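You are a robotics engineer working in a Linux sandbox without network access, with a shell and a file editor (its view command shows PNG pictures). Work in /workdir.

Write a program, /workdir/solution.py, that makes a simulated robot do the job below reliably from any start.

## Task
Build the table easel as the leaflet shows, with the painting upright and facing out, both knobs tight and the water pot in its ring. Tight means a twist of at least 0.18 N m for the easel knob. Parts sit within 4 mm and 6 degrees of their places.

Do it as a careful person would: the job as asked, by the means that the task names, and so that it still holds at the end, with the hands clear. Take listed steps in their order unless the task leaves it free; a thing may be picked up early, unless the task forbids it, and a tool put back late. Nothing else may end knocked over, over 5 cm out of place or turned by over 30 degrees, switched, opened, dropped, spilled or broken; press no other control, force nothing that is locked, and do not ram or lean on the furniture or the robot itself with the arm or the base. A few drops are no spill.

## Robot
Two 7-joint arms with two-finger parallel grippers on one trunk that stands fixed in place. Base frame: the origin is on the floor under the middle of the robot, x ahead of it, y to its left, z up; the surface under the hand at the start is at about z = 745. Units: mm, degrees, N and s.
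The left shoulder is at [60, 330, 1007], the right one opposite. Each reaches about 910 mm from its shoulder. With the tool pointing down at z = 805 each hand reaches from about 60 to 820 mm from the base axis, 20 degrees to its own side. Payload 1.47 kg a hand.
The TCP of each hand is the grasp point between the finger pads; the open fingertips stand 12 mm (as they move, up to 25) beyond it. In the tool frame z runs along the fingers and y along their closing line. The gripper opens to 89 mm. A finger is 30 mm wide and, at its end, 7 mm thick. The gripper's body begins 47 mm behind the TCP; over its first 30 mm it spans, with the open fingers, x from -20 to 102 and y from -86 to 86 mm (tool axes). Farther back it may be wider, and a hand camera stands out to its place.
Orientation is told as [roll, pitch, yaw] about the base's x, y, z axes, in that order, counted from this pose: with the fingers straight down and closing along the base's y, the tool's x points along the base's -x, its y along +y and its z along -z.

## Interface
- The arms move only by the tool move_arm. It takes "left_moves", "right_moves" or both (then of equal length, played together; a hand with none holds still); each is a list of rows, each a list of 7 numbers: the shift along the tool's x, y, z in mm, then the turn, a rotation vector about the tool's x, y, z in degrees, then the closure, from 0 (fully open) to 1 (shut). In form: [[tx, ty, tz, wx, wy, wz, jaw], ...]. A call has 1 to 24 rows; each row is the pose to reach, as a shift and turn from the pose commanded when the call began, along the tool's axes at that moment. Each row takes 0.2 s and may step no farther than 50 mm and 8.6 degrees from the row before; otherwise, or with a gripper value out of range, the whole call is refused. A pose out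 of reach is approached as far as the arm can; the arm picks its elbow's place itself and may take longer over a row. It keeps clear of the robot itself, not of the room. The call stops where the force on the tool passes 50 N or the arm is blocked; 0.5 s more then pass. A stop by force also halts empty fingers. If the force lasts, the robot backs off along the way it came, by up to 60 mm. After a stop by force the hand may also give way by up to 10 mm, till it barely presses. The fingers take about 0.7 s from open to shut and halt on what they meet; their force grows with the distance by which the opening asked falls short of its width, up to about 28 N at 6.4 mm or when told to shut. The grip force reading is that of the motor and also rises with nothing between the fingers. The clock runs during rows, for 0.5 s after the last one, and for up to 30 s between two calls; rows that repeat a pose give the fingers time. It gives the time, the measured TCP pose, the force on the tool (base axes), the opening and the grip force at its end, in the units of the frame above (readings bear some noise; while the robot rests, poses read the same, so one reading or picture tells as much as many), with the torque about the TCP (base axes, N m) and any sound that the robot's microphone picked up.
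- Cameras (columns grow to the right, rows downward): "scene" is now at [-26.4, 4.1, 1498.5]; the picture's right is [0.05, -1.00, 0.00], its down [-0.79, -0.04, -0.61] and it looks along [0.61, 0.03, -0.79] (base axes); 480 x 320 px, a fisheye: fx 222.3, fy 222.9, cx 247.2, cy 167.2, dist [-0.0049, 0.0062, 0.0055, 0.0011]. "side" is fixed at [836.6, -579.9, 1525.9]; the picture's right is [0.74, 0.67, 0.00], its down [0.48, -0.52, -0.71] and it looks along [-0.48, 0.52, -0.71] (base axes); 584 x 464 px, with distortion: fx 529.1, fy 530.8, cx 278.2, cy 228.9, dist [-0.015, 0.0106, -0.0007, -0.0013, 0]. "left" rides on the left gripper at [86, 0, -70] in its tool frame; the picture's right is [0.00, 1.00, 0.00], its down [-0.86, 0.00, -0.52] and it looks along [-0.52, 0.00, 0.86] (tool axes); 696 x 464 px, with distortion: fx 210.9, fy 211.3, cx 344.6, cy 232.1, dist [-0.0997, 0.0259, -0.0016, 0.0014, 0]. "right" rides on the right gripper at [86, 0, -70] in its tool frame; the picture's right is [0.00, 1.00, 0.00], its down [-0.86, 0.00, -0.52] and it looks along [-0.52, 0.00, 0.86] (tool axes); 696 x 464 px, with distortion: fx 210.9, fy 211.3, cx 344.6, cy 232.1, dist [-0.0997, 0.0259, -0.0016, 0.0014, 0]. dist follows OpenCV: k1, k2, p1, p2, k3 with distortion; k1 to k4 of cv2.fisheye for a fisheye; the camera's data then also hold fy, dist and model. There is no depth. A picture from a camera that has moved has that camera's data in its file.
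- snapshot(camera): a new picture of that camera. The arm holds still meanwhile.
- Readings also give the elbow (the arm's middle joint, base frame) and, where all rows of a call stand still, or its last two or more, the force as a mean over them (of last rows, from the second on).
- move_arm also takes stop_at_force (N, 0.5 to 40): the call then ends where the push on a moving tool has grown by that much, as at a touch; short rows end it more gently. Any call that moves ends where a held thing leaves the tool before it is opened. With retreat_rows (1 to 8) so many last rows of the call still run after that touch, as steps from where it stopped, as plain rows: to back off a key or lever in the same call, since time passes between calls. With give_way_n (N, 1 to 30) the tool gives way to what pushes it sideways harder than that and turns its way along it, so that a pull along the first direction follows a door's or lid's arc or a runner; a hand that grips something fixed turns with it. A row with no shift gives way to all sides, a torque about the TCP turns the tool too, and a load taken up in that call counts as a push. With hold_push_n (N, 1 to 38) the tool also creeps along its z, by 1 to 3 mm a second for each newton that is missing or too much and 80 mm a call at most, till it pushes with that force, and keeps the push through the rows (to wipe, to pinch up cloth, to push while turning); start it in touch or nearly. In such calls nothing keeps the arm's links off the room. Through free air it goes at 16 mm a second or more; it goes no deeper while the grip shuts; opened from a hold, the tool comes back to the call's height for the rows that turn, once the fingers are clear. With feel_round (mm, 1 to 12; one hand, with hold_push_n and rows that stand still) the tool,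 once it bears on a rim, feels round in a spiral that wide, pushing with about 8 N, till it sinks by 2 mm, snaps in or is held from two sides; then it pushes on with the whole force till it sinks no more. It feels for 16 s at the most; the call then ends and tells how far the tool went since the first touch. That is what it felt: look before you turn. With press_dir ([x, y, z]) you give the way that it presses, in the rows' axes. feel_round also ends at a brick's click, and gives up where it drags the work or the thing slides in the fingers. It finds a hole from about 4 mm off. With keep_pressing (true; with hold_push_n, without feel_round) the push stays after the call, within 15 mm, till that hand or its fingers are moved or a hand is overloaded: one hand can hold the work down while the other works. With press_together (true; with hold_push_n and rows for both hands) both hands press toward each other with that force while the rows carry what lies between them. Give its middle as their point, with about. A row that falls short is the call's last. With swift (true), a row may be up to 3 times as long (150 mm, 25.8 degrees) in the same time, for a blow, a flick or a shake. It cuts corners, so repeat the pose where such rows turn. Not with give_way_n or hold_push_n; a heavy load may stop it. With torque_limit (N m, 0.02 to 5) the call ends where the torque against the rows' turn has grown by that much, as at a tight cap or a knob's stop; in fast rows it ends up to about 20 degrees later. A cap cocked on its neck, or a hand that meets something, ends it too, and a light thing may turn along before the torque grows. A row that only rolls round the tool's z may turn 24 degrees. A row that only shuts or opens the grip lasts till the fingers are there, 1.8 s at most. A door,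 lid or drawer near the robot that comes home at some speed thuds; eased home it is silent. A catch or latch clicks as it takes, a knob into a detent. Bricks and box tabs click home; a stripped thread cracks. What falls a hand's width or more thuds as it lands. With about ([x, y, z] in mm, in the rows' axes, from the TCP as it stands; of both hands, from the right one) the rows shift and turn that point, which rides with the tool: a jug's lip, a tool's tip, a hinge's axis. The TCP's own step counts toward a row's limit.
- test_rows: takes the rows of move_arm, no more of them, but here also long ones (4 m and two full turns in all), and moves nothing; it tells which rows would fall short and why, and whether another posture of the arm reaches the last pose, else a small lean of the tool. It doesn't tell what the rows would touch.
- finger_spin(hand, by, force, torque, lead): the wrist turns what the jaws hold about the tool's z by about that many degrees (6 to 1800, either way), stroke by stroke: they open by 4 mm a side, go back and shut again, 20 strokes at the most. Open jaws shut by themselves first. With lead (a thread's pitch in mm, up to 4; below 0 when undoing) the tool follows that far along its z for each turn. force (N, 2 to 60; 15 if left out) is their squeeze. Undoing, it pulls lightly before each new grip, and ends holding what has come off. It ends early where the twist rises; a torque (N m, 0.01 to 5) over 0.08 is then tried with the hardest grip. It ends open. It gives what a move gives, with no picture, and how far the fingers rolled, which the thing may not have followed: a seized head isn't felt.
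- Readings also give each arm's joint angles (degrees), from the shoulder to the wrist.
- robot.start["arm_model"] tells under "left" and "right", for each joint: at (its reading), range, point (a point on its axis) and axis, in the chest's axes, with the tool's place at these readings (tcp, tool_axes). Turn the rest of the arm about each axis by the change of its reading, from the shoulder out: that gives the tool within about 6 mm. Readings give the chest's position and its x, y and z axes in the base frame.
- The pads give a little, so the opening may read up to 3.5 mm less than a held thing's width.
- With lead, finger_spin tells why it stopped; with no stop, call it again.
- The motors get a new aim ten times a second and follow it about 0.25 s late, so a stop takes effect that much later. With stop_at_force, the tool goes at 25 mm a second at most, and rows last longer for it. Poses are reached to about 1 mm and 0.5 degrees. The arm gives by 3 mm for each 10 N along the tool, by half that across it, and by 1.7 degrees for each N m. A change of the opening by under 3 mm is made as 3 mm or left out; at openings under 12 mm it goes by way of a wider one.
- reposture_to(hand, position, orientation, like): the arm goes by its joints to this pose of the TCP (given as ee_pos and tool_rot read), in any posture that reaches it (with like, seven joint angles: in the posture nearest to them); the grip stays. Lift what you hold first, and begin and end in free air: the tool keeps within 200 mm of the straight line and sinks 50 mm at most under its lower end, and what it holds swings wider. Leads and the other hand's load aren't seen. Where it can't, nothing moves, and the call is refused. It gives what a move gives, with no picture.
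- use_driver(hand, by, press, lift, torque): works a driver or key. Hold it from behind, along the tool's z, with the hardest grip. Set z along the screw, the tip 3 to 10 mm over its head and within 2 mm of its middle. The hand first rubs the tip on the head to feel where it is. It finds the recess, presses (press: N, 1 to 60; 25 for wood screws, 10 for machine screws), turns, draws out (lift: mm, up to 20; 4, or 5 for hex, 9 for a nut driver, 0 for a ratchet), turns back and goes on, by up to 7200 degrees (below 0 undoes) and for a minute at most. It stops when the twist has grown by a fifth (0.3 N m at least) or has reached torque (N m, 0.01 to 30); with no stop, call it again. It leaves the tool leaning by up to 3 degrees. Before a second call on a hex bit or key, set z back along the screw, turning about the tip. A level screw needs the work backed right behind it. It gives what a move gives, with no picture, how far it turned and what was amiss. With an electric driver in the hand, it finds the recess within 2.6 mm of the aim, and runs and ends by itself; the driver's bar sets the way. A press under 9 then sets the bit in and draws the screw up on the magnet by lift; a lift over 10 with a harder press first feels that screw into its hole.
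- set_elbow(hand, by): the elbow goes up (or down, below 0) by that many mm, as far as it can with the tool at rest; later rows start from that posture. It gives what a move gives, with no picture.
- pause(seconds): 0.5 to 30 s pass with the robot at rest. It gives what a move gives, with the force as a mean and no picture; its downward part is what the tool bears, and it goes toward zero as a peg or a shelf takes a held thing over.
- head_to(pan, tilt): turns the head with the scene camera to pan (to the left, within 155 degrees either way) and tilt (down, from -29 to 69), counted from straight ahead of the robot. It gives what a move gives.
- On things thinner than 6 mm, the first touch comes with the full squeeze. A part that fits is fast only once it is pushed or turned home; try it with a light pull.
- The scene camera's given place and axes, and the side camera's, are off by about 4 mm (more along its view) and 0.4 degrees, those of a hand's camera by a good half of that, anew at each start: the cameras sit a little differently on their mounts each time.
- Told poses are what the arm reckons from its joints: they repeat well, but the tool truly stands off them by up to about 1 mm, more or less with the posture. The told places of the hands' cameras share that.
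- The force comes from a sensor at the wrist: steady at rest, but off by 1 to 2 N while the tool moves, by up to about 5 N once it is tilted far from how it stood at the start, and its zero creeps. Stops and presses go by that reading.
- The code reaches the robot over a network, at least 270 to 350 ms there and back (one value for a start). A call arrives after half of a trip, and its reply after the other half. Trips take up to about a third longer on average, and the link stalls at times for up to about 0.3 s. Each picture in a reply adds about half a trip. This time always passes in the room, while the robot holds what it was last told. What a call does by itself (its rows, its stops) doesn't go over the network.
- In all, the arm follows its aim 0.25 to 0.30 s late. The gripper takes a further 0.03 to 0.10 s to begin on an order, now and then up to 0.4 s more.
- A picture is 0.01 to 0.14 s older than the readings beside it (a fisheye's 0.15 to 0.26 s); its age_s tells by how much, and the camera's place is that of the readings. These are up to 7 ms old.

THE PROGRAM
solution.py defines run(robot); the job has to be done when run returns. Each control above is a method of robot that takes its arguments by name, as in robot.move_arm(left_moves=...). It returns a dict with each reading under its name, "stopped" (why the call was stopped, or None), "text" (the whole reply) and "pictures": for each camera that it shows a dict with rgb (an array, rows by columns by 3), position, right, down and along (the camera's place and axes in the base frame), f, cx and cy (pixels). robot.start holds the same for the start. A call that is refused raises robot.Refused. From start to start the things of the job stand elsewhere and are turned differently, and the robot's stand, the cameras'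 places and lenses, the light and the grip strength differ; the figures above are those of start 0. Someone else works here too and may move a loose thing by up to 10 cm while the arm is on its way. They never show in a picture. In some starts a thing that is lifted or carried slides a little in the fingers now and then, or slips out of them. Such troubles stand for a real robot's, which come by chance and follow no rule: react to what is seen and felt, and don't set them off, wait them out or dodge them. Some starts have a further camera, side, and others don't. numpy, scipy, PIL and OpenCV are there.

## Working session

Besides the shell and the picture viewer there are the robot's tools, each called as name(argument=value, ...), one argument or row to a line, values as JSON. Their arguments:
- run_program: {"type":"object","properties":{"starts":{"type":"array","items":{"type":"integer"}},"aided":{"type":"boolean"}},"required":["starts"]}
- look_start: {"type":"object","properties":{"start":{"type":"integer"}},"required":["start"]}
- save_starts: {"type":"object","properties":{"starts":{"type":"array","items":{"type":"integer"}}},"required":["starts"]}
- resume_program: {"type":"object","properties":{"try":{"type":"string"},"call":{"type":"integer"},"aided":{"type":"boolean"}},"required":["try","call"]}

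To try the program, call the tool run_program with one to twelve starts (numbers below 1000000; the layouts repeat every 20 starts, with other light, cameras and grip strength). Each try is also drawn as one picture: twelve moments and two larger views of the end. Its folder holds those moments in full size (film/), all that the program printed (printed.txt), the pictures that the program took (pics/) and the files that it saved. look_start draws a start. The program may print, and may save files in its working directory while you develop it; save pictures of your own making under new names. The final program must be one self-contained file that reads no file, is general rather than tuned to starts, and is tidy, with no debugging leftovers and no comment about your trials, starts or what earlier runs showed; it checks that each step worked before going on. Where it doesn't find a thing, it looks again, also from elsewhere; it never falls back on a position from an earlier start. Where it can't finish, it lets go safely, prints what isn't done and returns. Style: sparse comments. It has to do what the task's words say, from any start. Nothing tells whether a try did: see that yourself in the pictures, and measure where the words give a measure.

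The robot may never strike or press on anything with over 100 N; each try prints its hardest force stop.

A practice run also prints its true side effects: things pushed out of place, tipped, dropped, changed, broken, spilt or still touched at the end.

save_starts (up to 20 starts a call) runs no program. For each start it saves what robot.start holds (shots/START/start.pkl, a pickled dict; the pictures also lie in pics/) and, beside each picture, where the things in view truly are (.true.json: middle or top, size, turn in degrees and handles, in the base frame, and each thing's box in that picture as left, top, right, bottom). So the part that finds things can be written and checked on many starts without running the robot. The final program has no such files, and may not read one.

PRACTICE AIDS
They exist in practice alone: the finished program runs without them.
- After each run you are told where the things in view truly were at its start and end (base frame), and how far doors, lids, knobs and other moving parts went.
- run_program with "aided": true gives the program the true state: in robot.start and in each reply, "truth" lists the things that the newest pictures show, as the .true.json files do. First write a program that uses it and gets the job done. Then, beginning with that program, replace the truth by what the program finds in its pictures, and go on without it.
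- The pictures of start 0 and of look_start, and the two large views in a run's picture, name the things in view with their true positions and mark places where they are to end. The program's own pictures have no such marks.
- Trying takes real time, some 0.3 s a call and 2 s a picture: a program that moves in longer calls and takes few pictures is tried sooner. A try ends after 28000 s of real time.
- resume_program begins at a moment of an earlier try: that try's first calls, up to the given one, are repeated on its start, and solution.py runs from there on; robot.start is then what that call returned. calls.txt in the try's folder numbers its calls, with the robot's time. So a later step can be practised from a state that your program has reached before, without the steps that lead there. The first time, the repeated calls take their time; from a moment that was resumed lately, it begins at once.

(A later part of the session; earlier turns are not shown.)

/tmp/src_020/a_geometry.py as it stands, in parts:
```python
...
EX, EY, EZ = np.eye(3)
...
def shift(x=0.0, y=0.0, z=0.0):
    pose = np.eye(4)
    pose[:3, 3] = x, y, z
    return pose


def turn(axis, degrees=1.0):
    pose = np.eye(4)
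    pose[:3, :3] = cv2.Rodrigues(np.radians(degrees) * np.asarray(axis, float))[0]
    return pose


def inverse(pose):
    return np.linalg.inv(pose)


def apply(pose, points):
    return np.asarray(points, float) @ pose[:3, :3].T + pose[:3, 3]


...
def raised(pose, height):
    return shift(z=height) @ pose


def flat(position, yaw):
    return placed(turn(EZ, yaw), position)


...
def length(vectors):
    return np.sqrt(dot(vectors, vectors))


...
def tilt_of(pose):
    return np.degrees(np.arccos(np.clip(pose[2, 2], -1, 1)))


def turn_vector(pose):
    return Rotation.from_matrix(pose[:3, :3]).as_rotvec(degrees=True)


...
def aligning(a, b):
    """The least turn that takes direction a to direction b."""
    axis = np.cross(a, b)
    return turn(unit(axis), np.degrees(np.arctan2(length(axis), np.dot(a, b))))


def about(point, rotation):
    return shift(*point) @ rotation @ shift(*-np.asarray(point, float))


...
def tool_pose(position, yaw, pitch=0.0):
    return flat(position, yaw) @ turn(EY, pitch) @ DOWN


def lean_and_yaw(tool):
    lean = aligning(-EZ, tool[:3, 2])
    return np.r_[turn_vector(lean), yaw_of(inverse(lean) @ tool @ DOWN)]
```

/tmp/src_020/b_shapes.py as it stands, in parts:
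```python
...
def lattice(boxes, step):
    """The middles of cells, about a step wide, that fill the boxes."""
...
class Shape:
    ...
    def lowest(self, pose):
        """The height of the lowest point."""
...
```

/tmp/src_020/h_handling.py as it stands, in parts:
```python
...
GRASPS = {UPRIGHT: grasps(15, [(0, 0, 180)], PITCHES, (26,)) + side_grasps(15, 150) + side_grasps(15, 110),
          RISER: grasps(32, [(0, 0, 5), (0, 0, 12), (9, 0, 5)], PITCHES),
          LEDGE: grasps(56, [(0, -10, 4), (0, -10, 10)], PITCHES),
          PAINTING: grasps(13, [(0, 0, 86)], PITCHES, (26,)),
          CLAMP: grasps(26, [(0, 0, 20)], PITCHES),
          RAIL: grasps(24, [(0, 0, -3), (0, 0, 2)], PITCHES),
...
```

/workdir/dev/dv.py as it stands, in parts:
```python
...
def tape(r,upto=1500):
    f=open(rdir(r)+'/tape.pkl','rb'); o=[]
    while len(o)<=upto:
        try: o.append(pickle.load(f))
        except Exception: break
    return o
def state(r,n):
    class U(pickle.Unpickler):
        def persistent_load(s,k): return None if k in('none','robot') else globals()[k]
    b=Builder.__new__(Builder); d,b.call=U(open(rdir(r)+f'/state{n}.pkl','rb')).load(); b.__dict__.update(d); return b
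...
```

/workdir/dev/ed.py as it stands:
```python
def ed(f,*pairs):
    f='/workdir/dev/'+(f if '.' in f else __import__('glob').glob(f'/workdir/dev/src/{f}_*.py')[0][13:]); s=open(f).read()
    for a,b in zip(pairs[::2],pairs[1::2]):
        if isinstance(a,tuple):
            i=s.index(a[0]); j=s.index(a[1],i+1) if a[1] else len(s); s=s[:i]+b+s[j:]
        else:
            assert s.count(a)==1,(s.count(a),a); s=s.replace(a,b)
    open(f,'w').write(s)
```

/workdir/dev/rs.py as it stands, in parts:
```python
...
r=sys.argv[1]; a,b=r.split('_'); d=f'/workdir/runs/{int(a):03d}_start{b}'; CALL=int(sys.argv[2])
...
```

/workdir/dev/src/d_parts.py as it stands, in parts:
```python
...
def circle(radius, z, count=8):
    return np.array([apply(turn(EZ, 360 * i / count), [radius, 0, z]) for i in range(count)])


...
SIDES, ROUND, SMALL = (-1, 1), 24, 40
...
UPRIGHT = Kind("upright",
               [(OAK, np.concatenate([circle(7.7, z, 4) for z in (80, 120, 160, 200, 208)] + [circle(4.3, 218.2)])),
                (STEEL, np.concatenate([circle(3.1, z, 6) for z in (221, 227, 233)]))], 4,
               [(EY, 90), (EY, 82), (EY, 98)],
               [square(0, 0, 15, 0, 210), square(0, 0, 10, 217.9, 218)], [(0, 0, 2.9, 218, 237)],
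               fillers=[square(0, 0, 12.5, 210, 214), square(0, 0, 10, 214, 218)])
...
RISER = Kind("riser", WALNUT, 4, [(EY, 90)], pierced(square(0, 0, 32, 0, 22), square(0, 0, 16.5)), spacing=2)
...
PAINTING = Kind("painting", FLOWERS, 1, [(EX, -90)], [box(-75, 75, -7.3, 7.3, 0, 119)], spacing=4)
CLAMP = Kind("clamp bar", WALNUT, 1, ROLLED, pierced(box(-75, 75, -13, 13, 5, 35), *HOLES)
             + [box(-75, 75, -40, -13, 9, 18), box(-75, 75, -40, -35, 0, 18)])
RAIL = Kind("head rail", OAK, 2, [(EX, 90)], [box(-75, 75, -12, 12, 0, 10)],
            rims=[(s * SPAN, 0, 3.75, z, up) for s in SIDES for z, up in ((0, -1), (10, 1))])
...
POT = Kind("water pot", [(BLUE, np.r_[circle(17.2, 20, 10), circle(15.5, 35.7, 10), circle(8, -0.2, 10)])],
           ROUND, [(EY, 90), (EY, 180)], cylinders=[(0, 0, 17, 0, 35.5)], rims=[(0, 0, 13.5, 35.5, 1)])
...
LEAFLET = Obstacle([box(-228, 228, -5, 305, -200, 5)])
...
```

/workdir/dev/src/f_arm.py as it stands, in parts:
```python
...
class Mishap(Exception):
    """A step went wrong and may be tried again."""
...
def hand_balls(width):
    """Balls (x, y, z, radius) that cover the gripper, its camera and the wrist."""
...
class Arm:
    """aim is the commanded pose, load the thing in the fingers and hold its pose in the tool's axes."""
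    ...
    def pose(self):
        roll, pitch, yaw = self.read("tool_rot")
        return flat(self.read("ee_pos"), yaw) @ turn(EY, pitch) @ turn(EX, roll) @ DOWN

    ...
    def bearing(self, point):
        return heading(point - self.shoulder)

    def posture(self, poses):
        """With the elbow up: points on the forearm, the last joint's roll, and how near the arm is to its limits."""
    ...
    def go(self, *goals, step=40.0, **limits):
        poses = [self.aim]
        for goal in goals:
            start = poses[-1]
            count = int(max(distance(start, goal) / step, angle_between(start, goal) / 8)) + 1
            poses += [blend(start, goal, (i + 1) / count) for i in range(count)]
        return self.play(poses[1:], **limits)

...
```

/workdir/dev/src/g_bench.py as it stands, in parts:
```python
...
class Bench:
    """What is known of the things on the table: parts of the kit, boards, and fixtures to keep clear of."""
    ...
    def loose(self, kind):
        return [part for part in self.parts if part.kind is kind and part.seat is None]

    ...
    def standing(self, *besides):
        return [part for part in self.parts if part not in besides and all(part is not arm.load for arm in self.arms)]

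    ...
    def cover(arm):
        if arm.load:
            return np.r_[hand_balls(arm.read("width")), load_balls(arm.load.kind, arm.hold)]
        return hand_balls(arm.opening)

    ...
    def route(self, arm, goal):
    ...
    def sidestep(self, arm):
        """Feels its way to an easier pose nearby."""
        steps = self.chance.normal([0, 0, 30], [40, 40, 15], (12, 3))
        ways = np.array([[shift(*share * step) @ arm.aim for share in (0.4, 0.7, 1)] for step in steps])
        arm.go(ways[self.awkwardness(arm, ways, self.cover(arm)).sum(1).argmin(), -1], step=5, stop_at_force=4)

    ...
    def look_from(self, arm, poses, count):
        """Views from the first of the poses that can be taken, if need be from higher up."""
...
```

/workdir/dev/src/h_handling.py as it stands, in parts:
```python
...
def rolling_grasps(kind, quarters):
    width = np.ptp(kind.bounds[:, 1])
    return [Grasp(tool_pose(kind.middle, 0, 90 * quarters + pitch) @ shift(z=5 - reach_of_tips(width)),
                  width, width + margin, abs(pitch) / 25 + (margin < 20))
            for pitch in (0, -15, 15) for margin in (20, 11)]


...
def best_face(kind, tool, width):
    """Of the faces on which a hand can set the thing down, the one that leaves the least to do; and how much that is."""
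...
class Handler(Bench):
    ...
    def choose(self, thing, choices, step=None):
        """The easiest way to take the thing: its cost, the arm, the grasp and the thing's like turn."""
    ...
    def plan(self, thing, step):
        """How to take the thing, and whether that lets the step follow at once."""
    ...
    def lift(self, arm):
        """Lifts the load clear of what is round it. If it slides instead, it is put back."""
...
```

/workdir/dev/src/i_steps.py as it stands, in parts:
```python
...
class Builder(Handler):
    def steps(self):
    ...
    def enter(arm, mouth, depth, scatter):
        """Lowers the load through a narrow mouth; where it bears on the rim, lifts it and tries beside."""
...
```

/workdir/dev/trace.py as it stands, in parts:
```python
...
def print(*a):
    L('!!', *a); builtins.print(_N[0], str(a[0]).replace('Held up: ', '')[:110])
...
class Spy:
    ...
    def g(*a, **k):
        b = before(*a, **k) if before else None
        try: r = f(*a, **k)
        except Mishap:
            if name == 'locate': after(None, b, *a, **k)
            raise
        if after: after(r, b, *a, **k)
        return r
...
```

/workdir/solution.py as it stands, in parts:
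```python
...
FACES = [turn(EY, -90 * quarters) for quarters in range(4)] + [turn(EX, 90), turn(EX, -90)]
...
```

```bash
cd /workdir; ./lg 22_61 391 420 | grep -E "PLAN" | cut -c1-150; cd dev; python3 - <<'E'
from ed import ed
ed('g',('''        above = tool_pose(middle + 165 * EZ, yaw)
''','''        known = self.standing(thing) if'''),'''        above = [tool_pose(middle + 165 * EZ, way) for way in (yaw, arm.bearing(middle) + 180)]
        offsets = (0, 50), (-30, -50), (60, 0), (-70, 0), (50, 90), (50, -90), (-70, 90), (-70, -90)
        offsets = apply(turn(EZ, 50 * max(thing.tries - 1, 0)), np.c_[offsets, np.zeros(8)])
        views = self.look_from(arm, [pose @ shift(*offset) for pose in above for offset in offsets], 2 + thing.fallen)
''',
'''    @staticmethod
    def routes(arm, goal):''','''    def routes(self, arm, goal):''',
'''        chance, winding = np.random.default_rng(0), np.tile(straight, (300, 1, 1))
        winding[:, 1:4, :2] += chance.normal(0, [[45], [130], [45]], (300, 3, 2))
        winding[:, 1:4, 2] += chance.uniform(0, 200, (300, 3))
        winding[:, 1:4, 3:6] *= chance.uniform(-0.5, 1, (300, 3, 1))
''','''        winding = np.tile(straight, (400, 1, 1))
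        winding[:, 1:4, :2] += self.chance.normal(0, [[45], [130], [45]], (400, 3, 2)) * np.linspace([[0.8]], 3, 400)
        winding[:, 1:4, 2] += self.chance.uniform(0, [200, 280, 200], (400, 3))
        winding[:, 1:4, 3:6] *= self.chance.uniform(-0.5, 1, (400, 3, 1))
''',
'''        if best is None:
            raise Mishap(f"there is no free way''','''        if best is None:
            self.sidestep(arm)
            raise Mishap(f"there is no free way''')
ed('h',('''@functools.cache
def spare_grasps''','''        points = apply(frame, cells)'''),'''@functools.cache
def spare_grasps(kind, face, lean=(0, 0, 0)):
    """Grasps all over a thing that lies on that face, to shift it or to turn it over."""
    found, cells = [], lattice(kind.hull, 2)
    for yaw in range(0, 360, 90):
        frame = turn(EZ, yaw) @ lying(kind, face, lean)
''',
('def lying','def best_face'),'''def lying(kind, face, lean=(0, 0, 0)):
    rest = turn(lean) @ FACES[face]
    return shift(*-apply(rest, kind.middle)[:2], -kind.lowest(rest)) @ rest


''',
'''Grasp = collections.namedtuple("Grasp", "pose width opening cost")''','''Grasp = collections.namedtuple("Grasp", "pose width opening cost leeway", defaults=[0])''',
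'hand_balls(grasp.opening), thing).max(1) + 4 * lean + 2 * failures','balls, thing).max(1) + 4 * lean + 2 * failures',
'''        lean = np.array([1 + tool[2, 2] for tool in tools])
''','''        lean, balls = np.array([1 + tool[2, 2] for tool in tools]), hand_balls(max(grasp.opening - grasp.leeway, 0))
''',
('''        thing.pose = max(thing.pose @ thing.kind.alike''','''    def inspect'''),'''        kind = thing.kind
        if kind in (RISER, RAIL) and tilt_of(thing.pose) > 120:
            thing.pose = thing.pose @ about(kind.middle, turn(EX, 180))
        thing.pose = max(thing.pose @ kind.alike, key=lambda pose: pose[2, 0])
        face = int(np.argmax([turned[2, :3] @ thing.pose[2, :3] for turned in FACES]))
        direct = self.choose(thing, GRASPS[kind] if face == 0 or kind is UPRIGHT else [], step)
        if direct[0] < 100 and len(thing.failed_grasps) < 2:
            return *direct, True
        rolling = rolling_grasps(kind, face) if face and kind.radius < SMALL else []
        spare = self.choose(thing, rolling + spare_grasps(kind, face))
        if min(direct[0], spare[0]) >= 100:
            lean = tuple(turn_vector(aligning(apply(FACES[face], thing.pose[2, :3]), EZ)))
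            spare = self.choose(thing, [grasp._replace(leeway=leeway, cost=grasp.cost + leeway)
                                        for grasp in spare_grasps(kind, face, lean) for leeway in (0, 16, 30)])
        return (*direct, True) if direct[0] < 100 <= spare[0] else (*spare, False)

''',
'''        lifts = np.array([raised(start, height + 0.4 * kind.radius) for height in range(35, 200, 20)])
        arm.go(lifts[np.argmax(self.gaps(arm, lifts, self.cover(arm))[0].min(1) > 0)], step=12)
''','''        slants = np.r_[[EZ], circle(0.6, 1)][:1 if kind in (UPRIGHT, PAINTING) else None]
        heights, lifts = np.arange(0, 250, 10), []
        for slant in slants:
            way = np.array([shift(*height * slant) @ start for height in heights])
            gaps = np.minimum(self.gaps(arm, way, self.cover(arm))[0].min(1), 2)
            end = np.argmax((heights > 30 + 0.4 * kind.radius) * (1 + (gaps > 0)))
            narrowing = (np.maximum.accumulate(gaps) - gaps)[:end].max()
            lifts.append((narrowing + 6 * length(slant[:2]) + 20 * (arm.posture(way[:end])[2].max() >= 1), way[end]))
        arm.go(min(lifts, key=lambda lift: lift[0])[1], step=12)
''')
ed('i','circle(scatter, 0, 6)[[1, 4, 0, 3, 2, 5]]]:','scatter * circle(1, 0, 6)[[1, 4, 0, 3, 2, 5]]]:',
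'self.enter(arm, raised(home, 9), 7, 2.2)','self.enter(arm, raised(home, 9), 7, 2.4 * EY)',
'(3 if part.kind is PAINTING else 7, 6, 6)','(2.4 if part.kind is PAINTING else 7, 6, 6)')
E
python3 rs.py 23_99 505; python3 - <<'E'
from dv import *
b=state('23_83',272); b.fixtures[0].kind=LEAFLET; t=b.loose(CLAMP)[0]; step=state('23_83',0).steps()[6]
t0=time.time(); r=b.plan(t,step); tool=t.pose@r[3]@r[2].pose; print(r[0],r[2][1:],tool[:3,3],lean_and_yaw(tool),time.time()-t0, best_face(CLAMP,r[2].pose,r[2].width))
b=state('23_96',405); b.fixtures[0].kind=LEAFLET; a=b.arms[1]; goal=tool_pose([392.5,130.9,834.6],180,15); Bench.sidestep=lambda *a:0
for i in range(6):
    t0=time.time()
    try: print(len(b.route(a,goal)),time.time()-t0)
    except Mishap: print('no',time.time()-t0)
b=state('23_99',505); a=b.arms[1]; a.reply=tape('23_99')[517][2]; a.aim=a.pose; t=b.loose(POT)[0]; t.pose=flat([440.3,-51.5,761],119)@turn(EY,-90)@shift(*-POT.middle); a.load=t; a.hold=inverse(a.pose)@t.pose
Arm.go=lambda s,g,**k:print(g[:3,3]-s.aim[:3,3]); Arm.look=lambda s:0
b.lift(a); way=np.array([raised(a.aim,h) for h in range(0,100,10)]); print(b.gaps(a,way,b.cover(a))[0].min(1))
E
```

```text
391 PLAN 10.8 left g9 [-30.1 9 0 75.4] False
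412 PLAN 11.4 right g9 [21.7 22 0 126.3] False
418 PLAN 11.1 left g9 [-29.1 7.2 0 76.1] False
[505] the water pot slipped out of the fingers
inf (26, 46, 0.0, 0) [ 675.85 -141.12  739.15] [  21.64 -151.53   -0.    -81.75] 0.671039342880249 (np.float64(0.0), 0)
33 0.22199630737304688
42 0.28356099128723145
33 0.3150293827056885
39 0.33012890815734863
32 0.6675682067871094
30 0.34302544593811035
[ 0.  0. 70.]
[-1.5   7.07  1.2  -0.7  -0.7  -0.7  -0.7   1.9   9.98 15.15]
```

```bash
cd /workdir; ls; wc -l dev/src/*.py
```

```text
__pycache__
dev
lg
pics
runs
shots
solution.py
start0
tr.py
  129 dev/src/a_geometry.py
  156 dev/src/b_shapes.py
  203 dev/src/c_views.py
   91 dev/src/d_parts.py
  268 dev/src/e_search.py
  214 dev/src/f_arm.py
  284 dev/src/g_bench.py
  237 dev/src/h_handling.py
  264 dev/src/i_steps.py
 1846 total
```

```bash
cd /workdir; cat dev/src/h_handling.py
```

```text
# ---------------------------------------------------------------- picking up and setting down

Grasp = collections.namedtuple("Grasp", "pose width opening cost leeway", defaults=[0])


def grasps(width, places, pitches, margins=(20, 11)):
    """Grasps across a part's y. A place is x, y and the height down to which the fingers reach."""
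    found = []
    for (i, (x, y, z)), pitch, yaw, (j, margin) in itertools.product(enumerate(places), pitches, (0, 180),
                                                                     enumerate(margins)):
        height = z + 15 * (np.cos(np.radians(pitch)) + abs(np.sin(np.radians(pitch))))
        pose = tool_pose([x, y, height], yaw, pitch) @ shift(z=15 - reach_of_tips(width))
        found.append(Grasp(pose, width, width + margin, 1.2 * i + 0.8 * j + abs(pitch) / 25))
    return found


def rolling_grasps(kind, quarters):
    width = np.ptp(kind.bounds[:, 1])
    return [Grasp(tool_pose(kind.middle, 0, 90 * quarters + pitch) @ shift(z=5 - reach_of_tips(width)),
                  width, width + margin, abs(pitch) / 25 + (margin < 20))
            for pitch in (0, -15, 15) for margin in (20, 11)]


def side_grasps(width, heights):
    """Grasps for a post that lies on the table."""
    return [Grasp(tool_pose([0, 0, z], 0, pitch) @ turn(EZ, yaw) @ shift(z=beyond - reach_of_tips(width)),
                  width, width + 20, 4.0)
            for z in heights for pitch, beyond in ((50, -5), (65, -1), (80, 3)) for yaw in (0, 180)]


def lying(kind, face, lean=(0, 0, 0)):
    rest = turn(lean) @ FACES[face]
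    return shift(*-apply(rest, kind.middle)[:2], -kind.lowest(rest)) @ rest


def best_face(kind, tool, width):
    """Of the faces on which a hand can set the thing down, the one that leaves the least to do; and how much that is."""
    balls, choices = hand_balls(width), []
    for face, rolls in enumerate((1, 0, 9, 0, 0, 0) if kind is UPRIGHT else (0, 1, 2, 1, 2, 2)):
        pose = lying(kind, face) @ tool
        too_low = (apply(pose, balls[:, :3])[:, 2] < balls[:, 3] + np.where(balls[:, 3] > 20, 22, -4)).any()
        choices.append((20 * too_low + (1 if kind.radius < SMALL else rolls) + (1 + pose[2, 2]) / 4, face))
    return min(choices)


@functools.cache
def spare_grasps(kind, face, lean=(0, 0, 0)):
    """Grasps all over a thing that lies on that face, to shift it or to turn it over."""
    found, cells = [], lattice(kind.hull, 2)
    for yaw in range(0, 360, 90):
        frame = turn(EZ, yaw) @ lying(kind, face, lean)
        points = apply(frame, cells)
        low, high = points.min(0) - 1, points.max(0) + 1
        places = lattice([box(low[0], high[0], 0, 0, 0, high[2])], 27) if high[1] - low[1] < 60 else []
        for place, pitch in itertools.product(places, range(-75, 76, 15)):
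            beyond = min(7, (place[2] - 1.5 - 15 * abs(np.sin(np.radians(pitch)))) / np.cos(np.radians(pitch)))
            tips = tool_pose(place, 0, pitch) @ shift(z=beyond)
            x, y, z = apply(inverse(tips), points).T
            held = y[(np.abs(x) < 14) & (np.abs(z + 17) < 15)]
            if beyond < -3 or not len(held) or np.ptp(held) < 7:
                continue
            width = np.ptp(held) + 2
            tool = inverse(frame) @ tips @ shift(0, (held.min() + held.max()) / 2, -reach_of_tips(width))
            balls = hand_balls(width + 20)
            if (gap_to(kind.hull, apply(tool, balls[:, :3])) > balls[:, 3] + 3).all():
                cost = 8 * best_face(kind, tool, width)[0] + length(place - (low + high) / 2) / 25 + abs(pitch) / 40
                found += [Grasp(tool, width, width + margin, cost + extra) for margin, extra in ((20, 0), (10, 1))]
    return sorted(found, key=lambda grasp: grasp.cost)


FACES = [turn(EY, -90 * quarters) for quarters in range(4)] + [turn(EX, 90), turn(EX, -90)]
PITCHES = (0, -12, 12, -25, 25)
GRASPS = {UPRIGHT: grasps(15, [(0, 0, 180)], PITCHES, (26,)) + side_grasps(15, (150, 110, 185)),
          RISER: grasps(32, [(0, 0, 5), (0, 0, 12), (9, 0, 5)], PITCHES),
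          LEDGE: grasps(56, [(0, -10, 4), (0, -10, 10)], PITCHES),
          PAINTING: grasps(13, [(0, 0, 86)], PITCHES, (26,)),
          CLAMP: grasps(26, [(0, 0, 20)], PITCHES),
          RAIL: grasps(24, [(0, 0, -3), (0, 0, 2)], PITCHES),
          KNOB: grasps(28, [(0, 0, 6), (0, 0, 11)], (0,)),
          POT: grasps(34, [(0, 0, 18)], (0, -15, 15, -25, 25, 35))}


class Handler(Bench):
    def pick_costs(self, arm, thing, grasp):
        """How awkward the grasp is for each of the thing's like turns."""
        tools = [thing.pose @ alike @ grasp.pose for alike in thing.kind.alike]
        ways = [[tool @ shift(z=-back) for back in (0, 12, 30, 65)] + [raised(tool, 45)] for tool in tools]
        lean, balls = np.array([1 + tool[2, 2] for tool in tools]), hand_balls(max(grasp.opening - grasp.leeway, 0))
        failures = np.array([sum(angle_between(tool, other) < 20 for other in thing.failed_grasps) for tool in tools])
        return self.awkwardness(arm, ways, balls, thing).max(1) + 4 * lean + 2 * failures

    def place_costs(self, arm, thing, grasp, step):
        """For each of the thing's like turns, how awkward the step is, and how far above its seat the hand ends."""
        way = np.array([self.base.pose @ shift(*offset) @ step.seat for offset in step.way])
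        tools = way @ np.array(thing.kind.alike)[:, None] @ grasp.pose
        costs = np.maximum.accumulate(self.awkwardness(arm, tools, hand_balls(grasp.width + 12), thing), axis=1)
        costs = costs + np.where(step.way[:, 2] > step.slide, 1000, 0.025 * step.way[:, 2])
        return costs.min(1), step.way[costs.argmin(1), 2]

    def choose(self, thing, choices, step=None):
        """The easiest way to take the thing: its cost, the arm, the grasp and the thing's like turn."""
        best = np.inf, self.arms[0], GRASPS[thing.kind][0], np.eye(4)
        for grasp, arm in itertools.product(sorted(choices, key=lambda grasp: grasp.cost), self.arms):
            if grasp.cost < best[0]:
                costs = self.pick_costs(arm, thing, grasp) + grasp.cost + ramp(arm.side * thing.middle[1], 0, -200)
                if step and costs.min() < min(best[0], 100):
                    costs = costs + self.place_costs(arm, thing, grasp, step)[0].min()
                if costs.min() < best[0]:
                    best = costs.min(), arm, grasp, thing.kind.alike[costs.argmin()]
        return best

    def plan(self, thing, step):
        """How to take the thing, and whether that lets the step follow at once."""
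        kind = thing.kind
        if kind in (RISER, RAIL) and tilt_of(thing.pose) > 120:
            thing.pose = thing.pose @ about(kind.middle, turn(EX, 180))
        thing.pose = max(thing.pose @ kind.alike, key=lambda pose: pose[2, 0])
        face = int(np.argmax([turned[2, :3] @ thing.pose[2, :3] for turned in FACES]))
        direct = self.choose(thing, GRASPS[kind] if face == 0 or kind is UPRIGHT else [], step)
        if direct[0] < 100 and len(thing.failed_grasps) < 2:
            return *direct, True
        rolling = rolling_grasps(kind, face) if face and kind.radius < SMALL else []
        spare = self.choose(thing, rolling + spare_grasps(kind, face))
        if min(direct[0], spare[0]) >= 100:
            lean = tuple(turn_vector(aligning(apply(FACES[face], thing.pose[2, :3]), EZ)))
            spare = self.choose(thing, [grasp._replace(leeway=leeway, cost=grasp.cost + leeway)
                                        for grasp in spare_grasps(kind, face, lean) for leeway in (0, 16, 30)])
        return (*direct, True) if direct[0] < 100 <= spare[0] else (*spare, False)

    def inspect(self, thing, step):
        """Looks closely at the thing with the hand that is likely to take it."""
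        for _ in range(2):
            middle, (_, arm, grasp, alike, _) = thing.middle, self.plan(thing, step)
            views = self.locate(arm, thing, lean_and_yaw(thing.pose @ alike @ grasp.pose)[3])
            if length(thing.middle - middle) < 50:
                break
        return views

    def fetch(self, thing, step, views):
        """Picks the thing up for the step, or lays it where it can be picked up for it."""
        kind, others = thing.kind, outlines(self.standing(thing))
        cost, arm, grasp, alike, ready = self.plan(thing, step)
        if cost >= 100:
            raise Mishap(f"no hand can get at the {kind.name}")
        thing.pose, arm.opening = thing.pose @ alike, grasp.opening
        self.travel(arm, thing.pose @ grasp.pose @ shift(z=-65))
        views = views + [arm.look()]
        thing.pose = levelled(best_fit(kind, [thing.pose], views, others, slack(3, 3)), views, others).pose
        if likeness(kind, thing.pose, views[-1:], others)[0] < 0.4 * thing.merit:
            raise Mishap(f"the {kind.name} has moved")
        tool = thing.pose @ grasp.pose
        arm.go(tool @ shift(z=-55))
        arm.go(tool, step=5, stop_at_force=5)
        if distance(arm.pose, tool) < 4:
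            arm.grip(0)
        held = abs(arm.read("width") + 0.5 - grasp.width) < 3.5
        if held:
            clearness = arm.take(thing, inverse(grasp.pose @ shift(*(inverse(tool) @ arm.pose)[:3, 3] * [1, 0, 1])), others)
            held = clearness > 0.6 * thing.merit or kind.radius < SMALL or thing.failed_grasps
        if not held:
            arm.let_go(grasp.opening, arm.aim @ shift(z=-65))
            thing.failed_grasps.append(tool)
            raise Mishap(f"the fingers missed the {kind.name}")
        thing.fallen, thing.failed_grasps = False, []
        self.lift(arm)
        if not ready:
            self.lay_ready(arm)

    def lift(self, arm):
        """Lifts the load clear of what is round it. If it slides instead, it is put back."""
        kind, start, hold, width = arm.load.kind, arm.aim, arm.hold, arm.read("width")
        slants = np.r_[[EZ], circle(0.6, 1)][:1 if kind in (UPRIGHT, PAINTING) else None]
        heights, lifts = np.arange(0, 250, 10), []
        for slant in slants:
            way = np.array([shift(*height * slant) @ start for height in heights])
            gaps = np.minimum(self.gaps(arm, way, self.cover(arm))[0].min(1), 2)
            end = np.argmax((heights > 30 + 0.4 * kind.radius) * (1 + (gaps > 0)))
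            narrowing = (np.maximum.accumulate(gaps) - gaps)[:end].max()
            lifts.append((narrowing + 6 * length(slant[:2]) + 20 * (arm.posture(way[:end])[2].max() >= 1), way[end]))
        arm.go(min(lifts, key=lambda lift: lift[0])[1], step=12)
        arm.look()
        if abs(arm.read("width") - width) > 3 or distance(hold, arm.hold) > 20:
            arm.go(start, step=3, stop_at_force=2.5)
            arm.load.fallen = True
            arm.let_go(width + 20, arm.aim @ shift(z=-50))
            raise Mishap(f"the {kind.name} slid in the fingers")

    def free_spot(self, arm, face, sweep):
        """A frame with room for the load on that face and for the hand in these poses; if it can be, for the next grasp."""
        rest, cover, hand = lying(arm.load.kind, face), self.cover(arm), hand_balls(min(arm.read("width") + 30, OPEN))
        tool, regrasp = rest @ inverse(arm.hold), raised(rest @ spare_grasps(arm.load.kind, face)[0].pose, 6)
        best, least = None, 100
        for spot in self.spots:
            far = length(spot[:2] - [430, 0]) / 250 + length((spot - arm.load.middle)[:2]) / 400
            if far < least:
                frames = np.array([[flat(spot, yaw)] for yaw in range(0, 360, 30)])
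                costs = (self.awkwardness(arm, frames @ [raised(tool, 12), raised(tool, 50)], cover).max(1) + far
                         + self.awkwardness(arm, frames @ [raised(pose, 6) for pose in (tool, *sweep)], hand).max(1)
                         + np.min([self.awkwardness(any_arm, frames[:, 0] @ regrasp, hand) for any_arm in self.arms],
                                  axis=0, initial=6))
                if costs.min() < least:
                    best, least = frames[costs.argmin(), 0], costs.min()
        if best is None:
            raise Mishap(f"there is no room to lay the {arm.load.kind.name} down")
        return best

    def lay_ready(self, arm):
        """Lays the load on a free spot. A small thing that lies wrong is there rolled upright between the fingertips."""
        thing, kind, width = arm.load, arm.load.kind, arm.read("width")
        face = best_face(kind, inverse(arm.hold), width)[1]
        rolls = face if kind.radius < SMALL and face < 3 and arm.hold[1, 1] > 0.9 else 0

        def arc(start, end, height):
            return [tool_pose(height * EZ, 0, pitch) @ shift(z=3 - reach_of_tips(width))
                    for pitch in np.linspace(start, end, int(abs(end - start) / 7.5) + 2)]

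        def height(face):
            return apply(lying(kind, face), kind.middle)[2]

        clear = max(16, height(0) + 1, height(1) + 1)
        spot = self.free_spot(arm, face, arc(-32, 58, clear)[::3] if rolls else ())
        rest = spot @ lying(kind, face)
        self.travel(arm, raised(rest, 50) @ inverse(arm.hold))
        arm.look()
        arm.feel(raised(rest, 25))
        arm.feel(raised(rest, -12))
        pitch = -np.degrees(np.arcsin(arm.aim[:3, 2] @ spot[:3, 0]))
        for left in range(rolls, 0, -1):
            arm.grip(width + 7)
            arm.go(*spot @ (arc(pitch, -32, clear + 1) + arc(-32, -32, height(left))))
            arm.grip(0)
            arm.go(*spot @ (arc(-32, 58, clear + 10) + arc(58, 58, clear)))
            pitch = 58
        arm.let_go(width + 14, raised(arm.aim @ shift(z=-40), 20))
        thing.pose = spot @ lying(kind, face - rolls)
```

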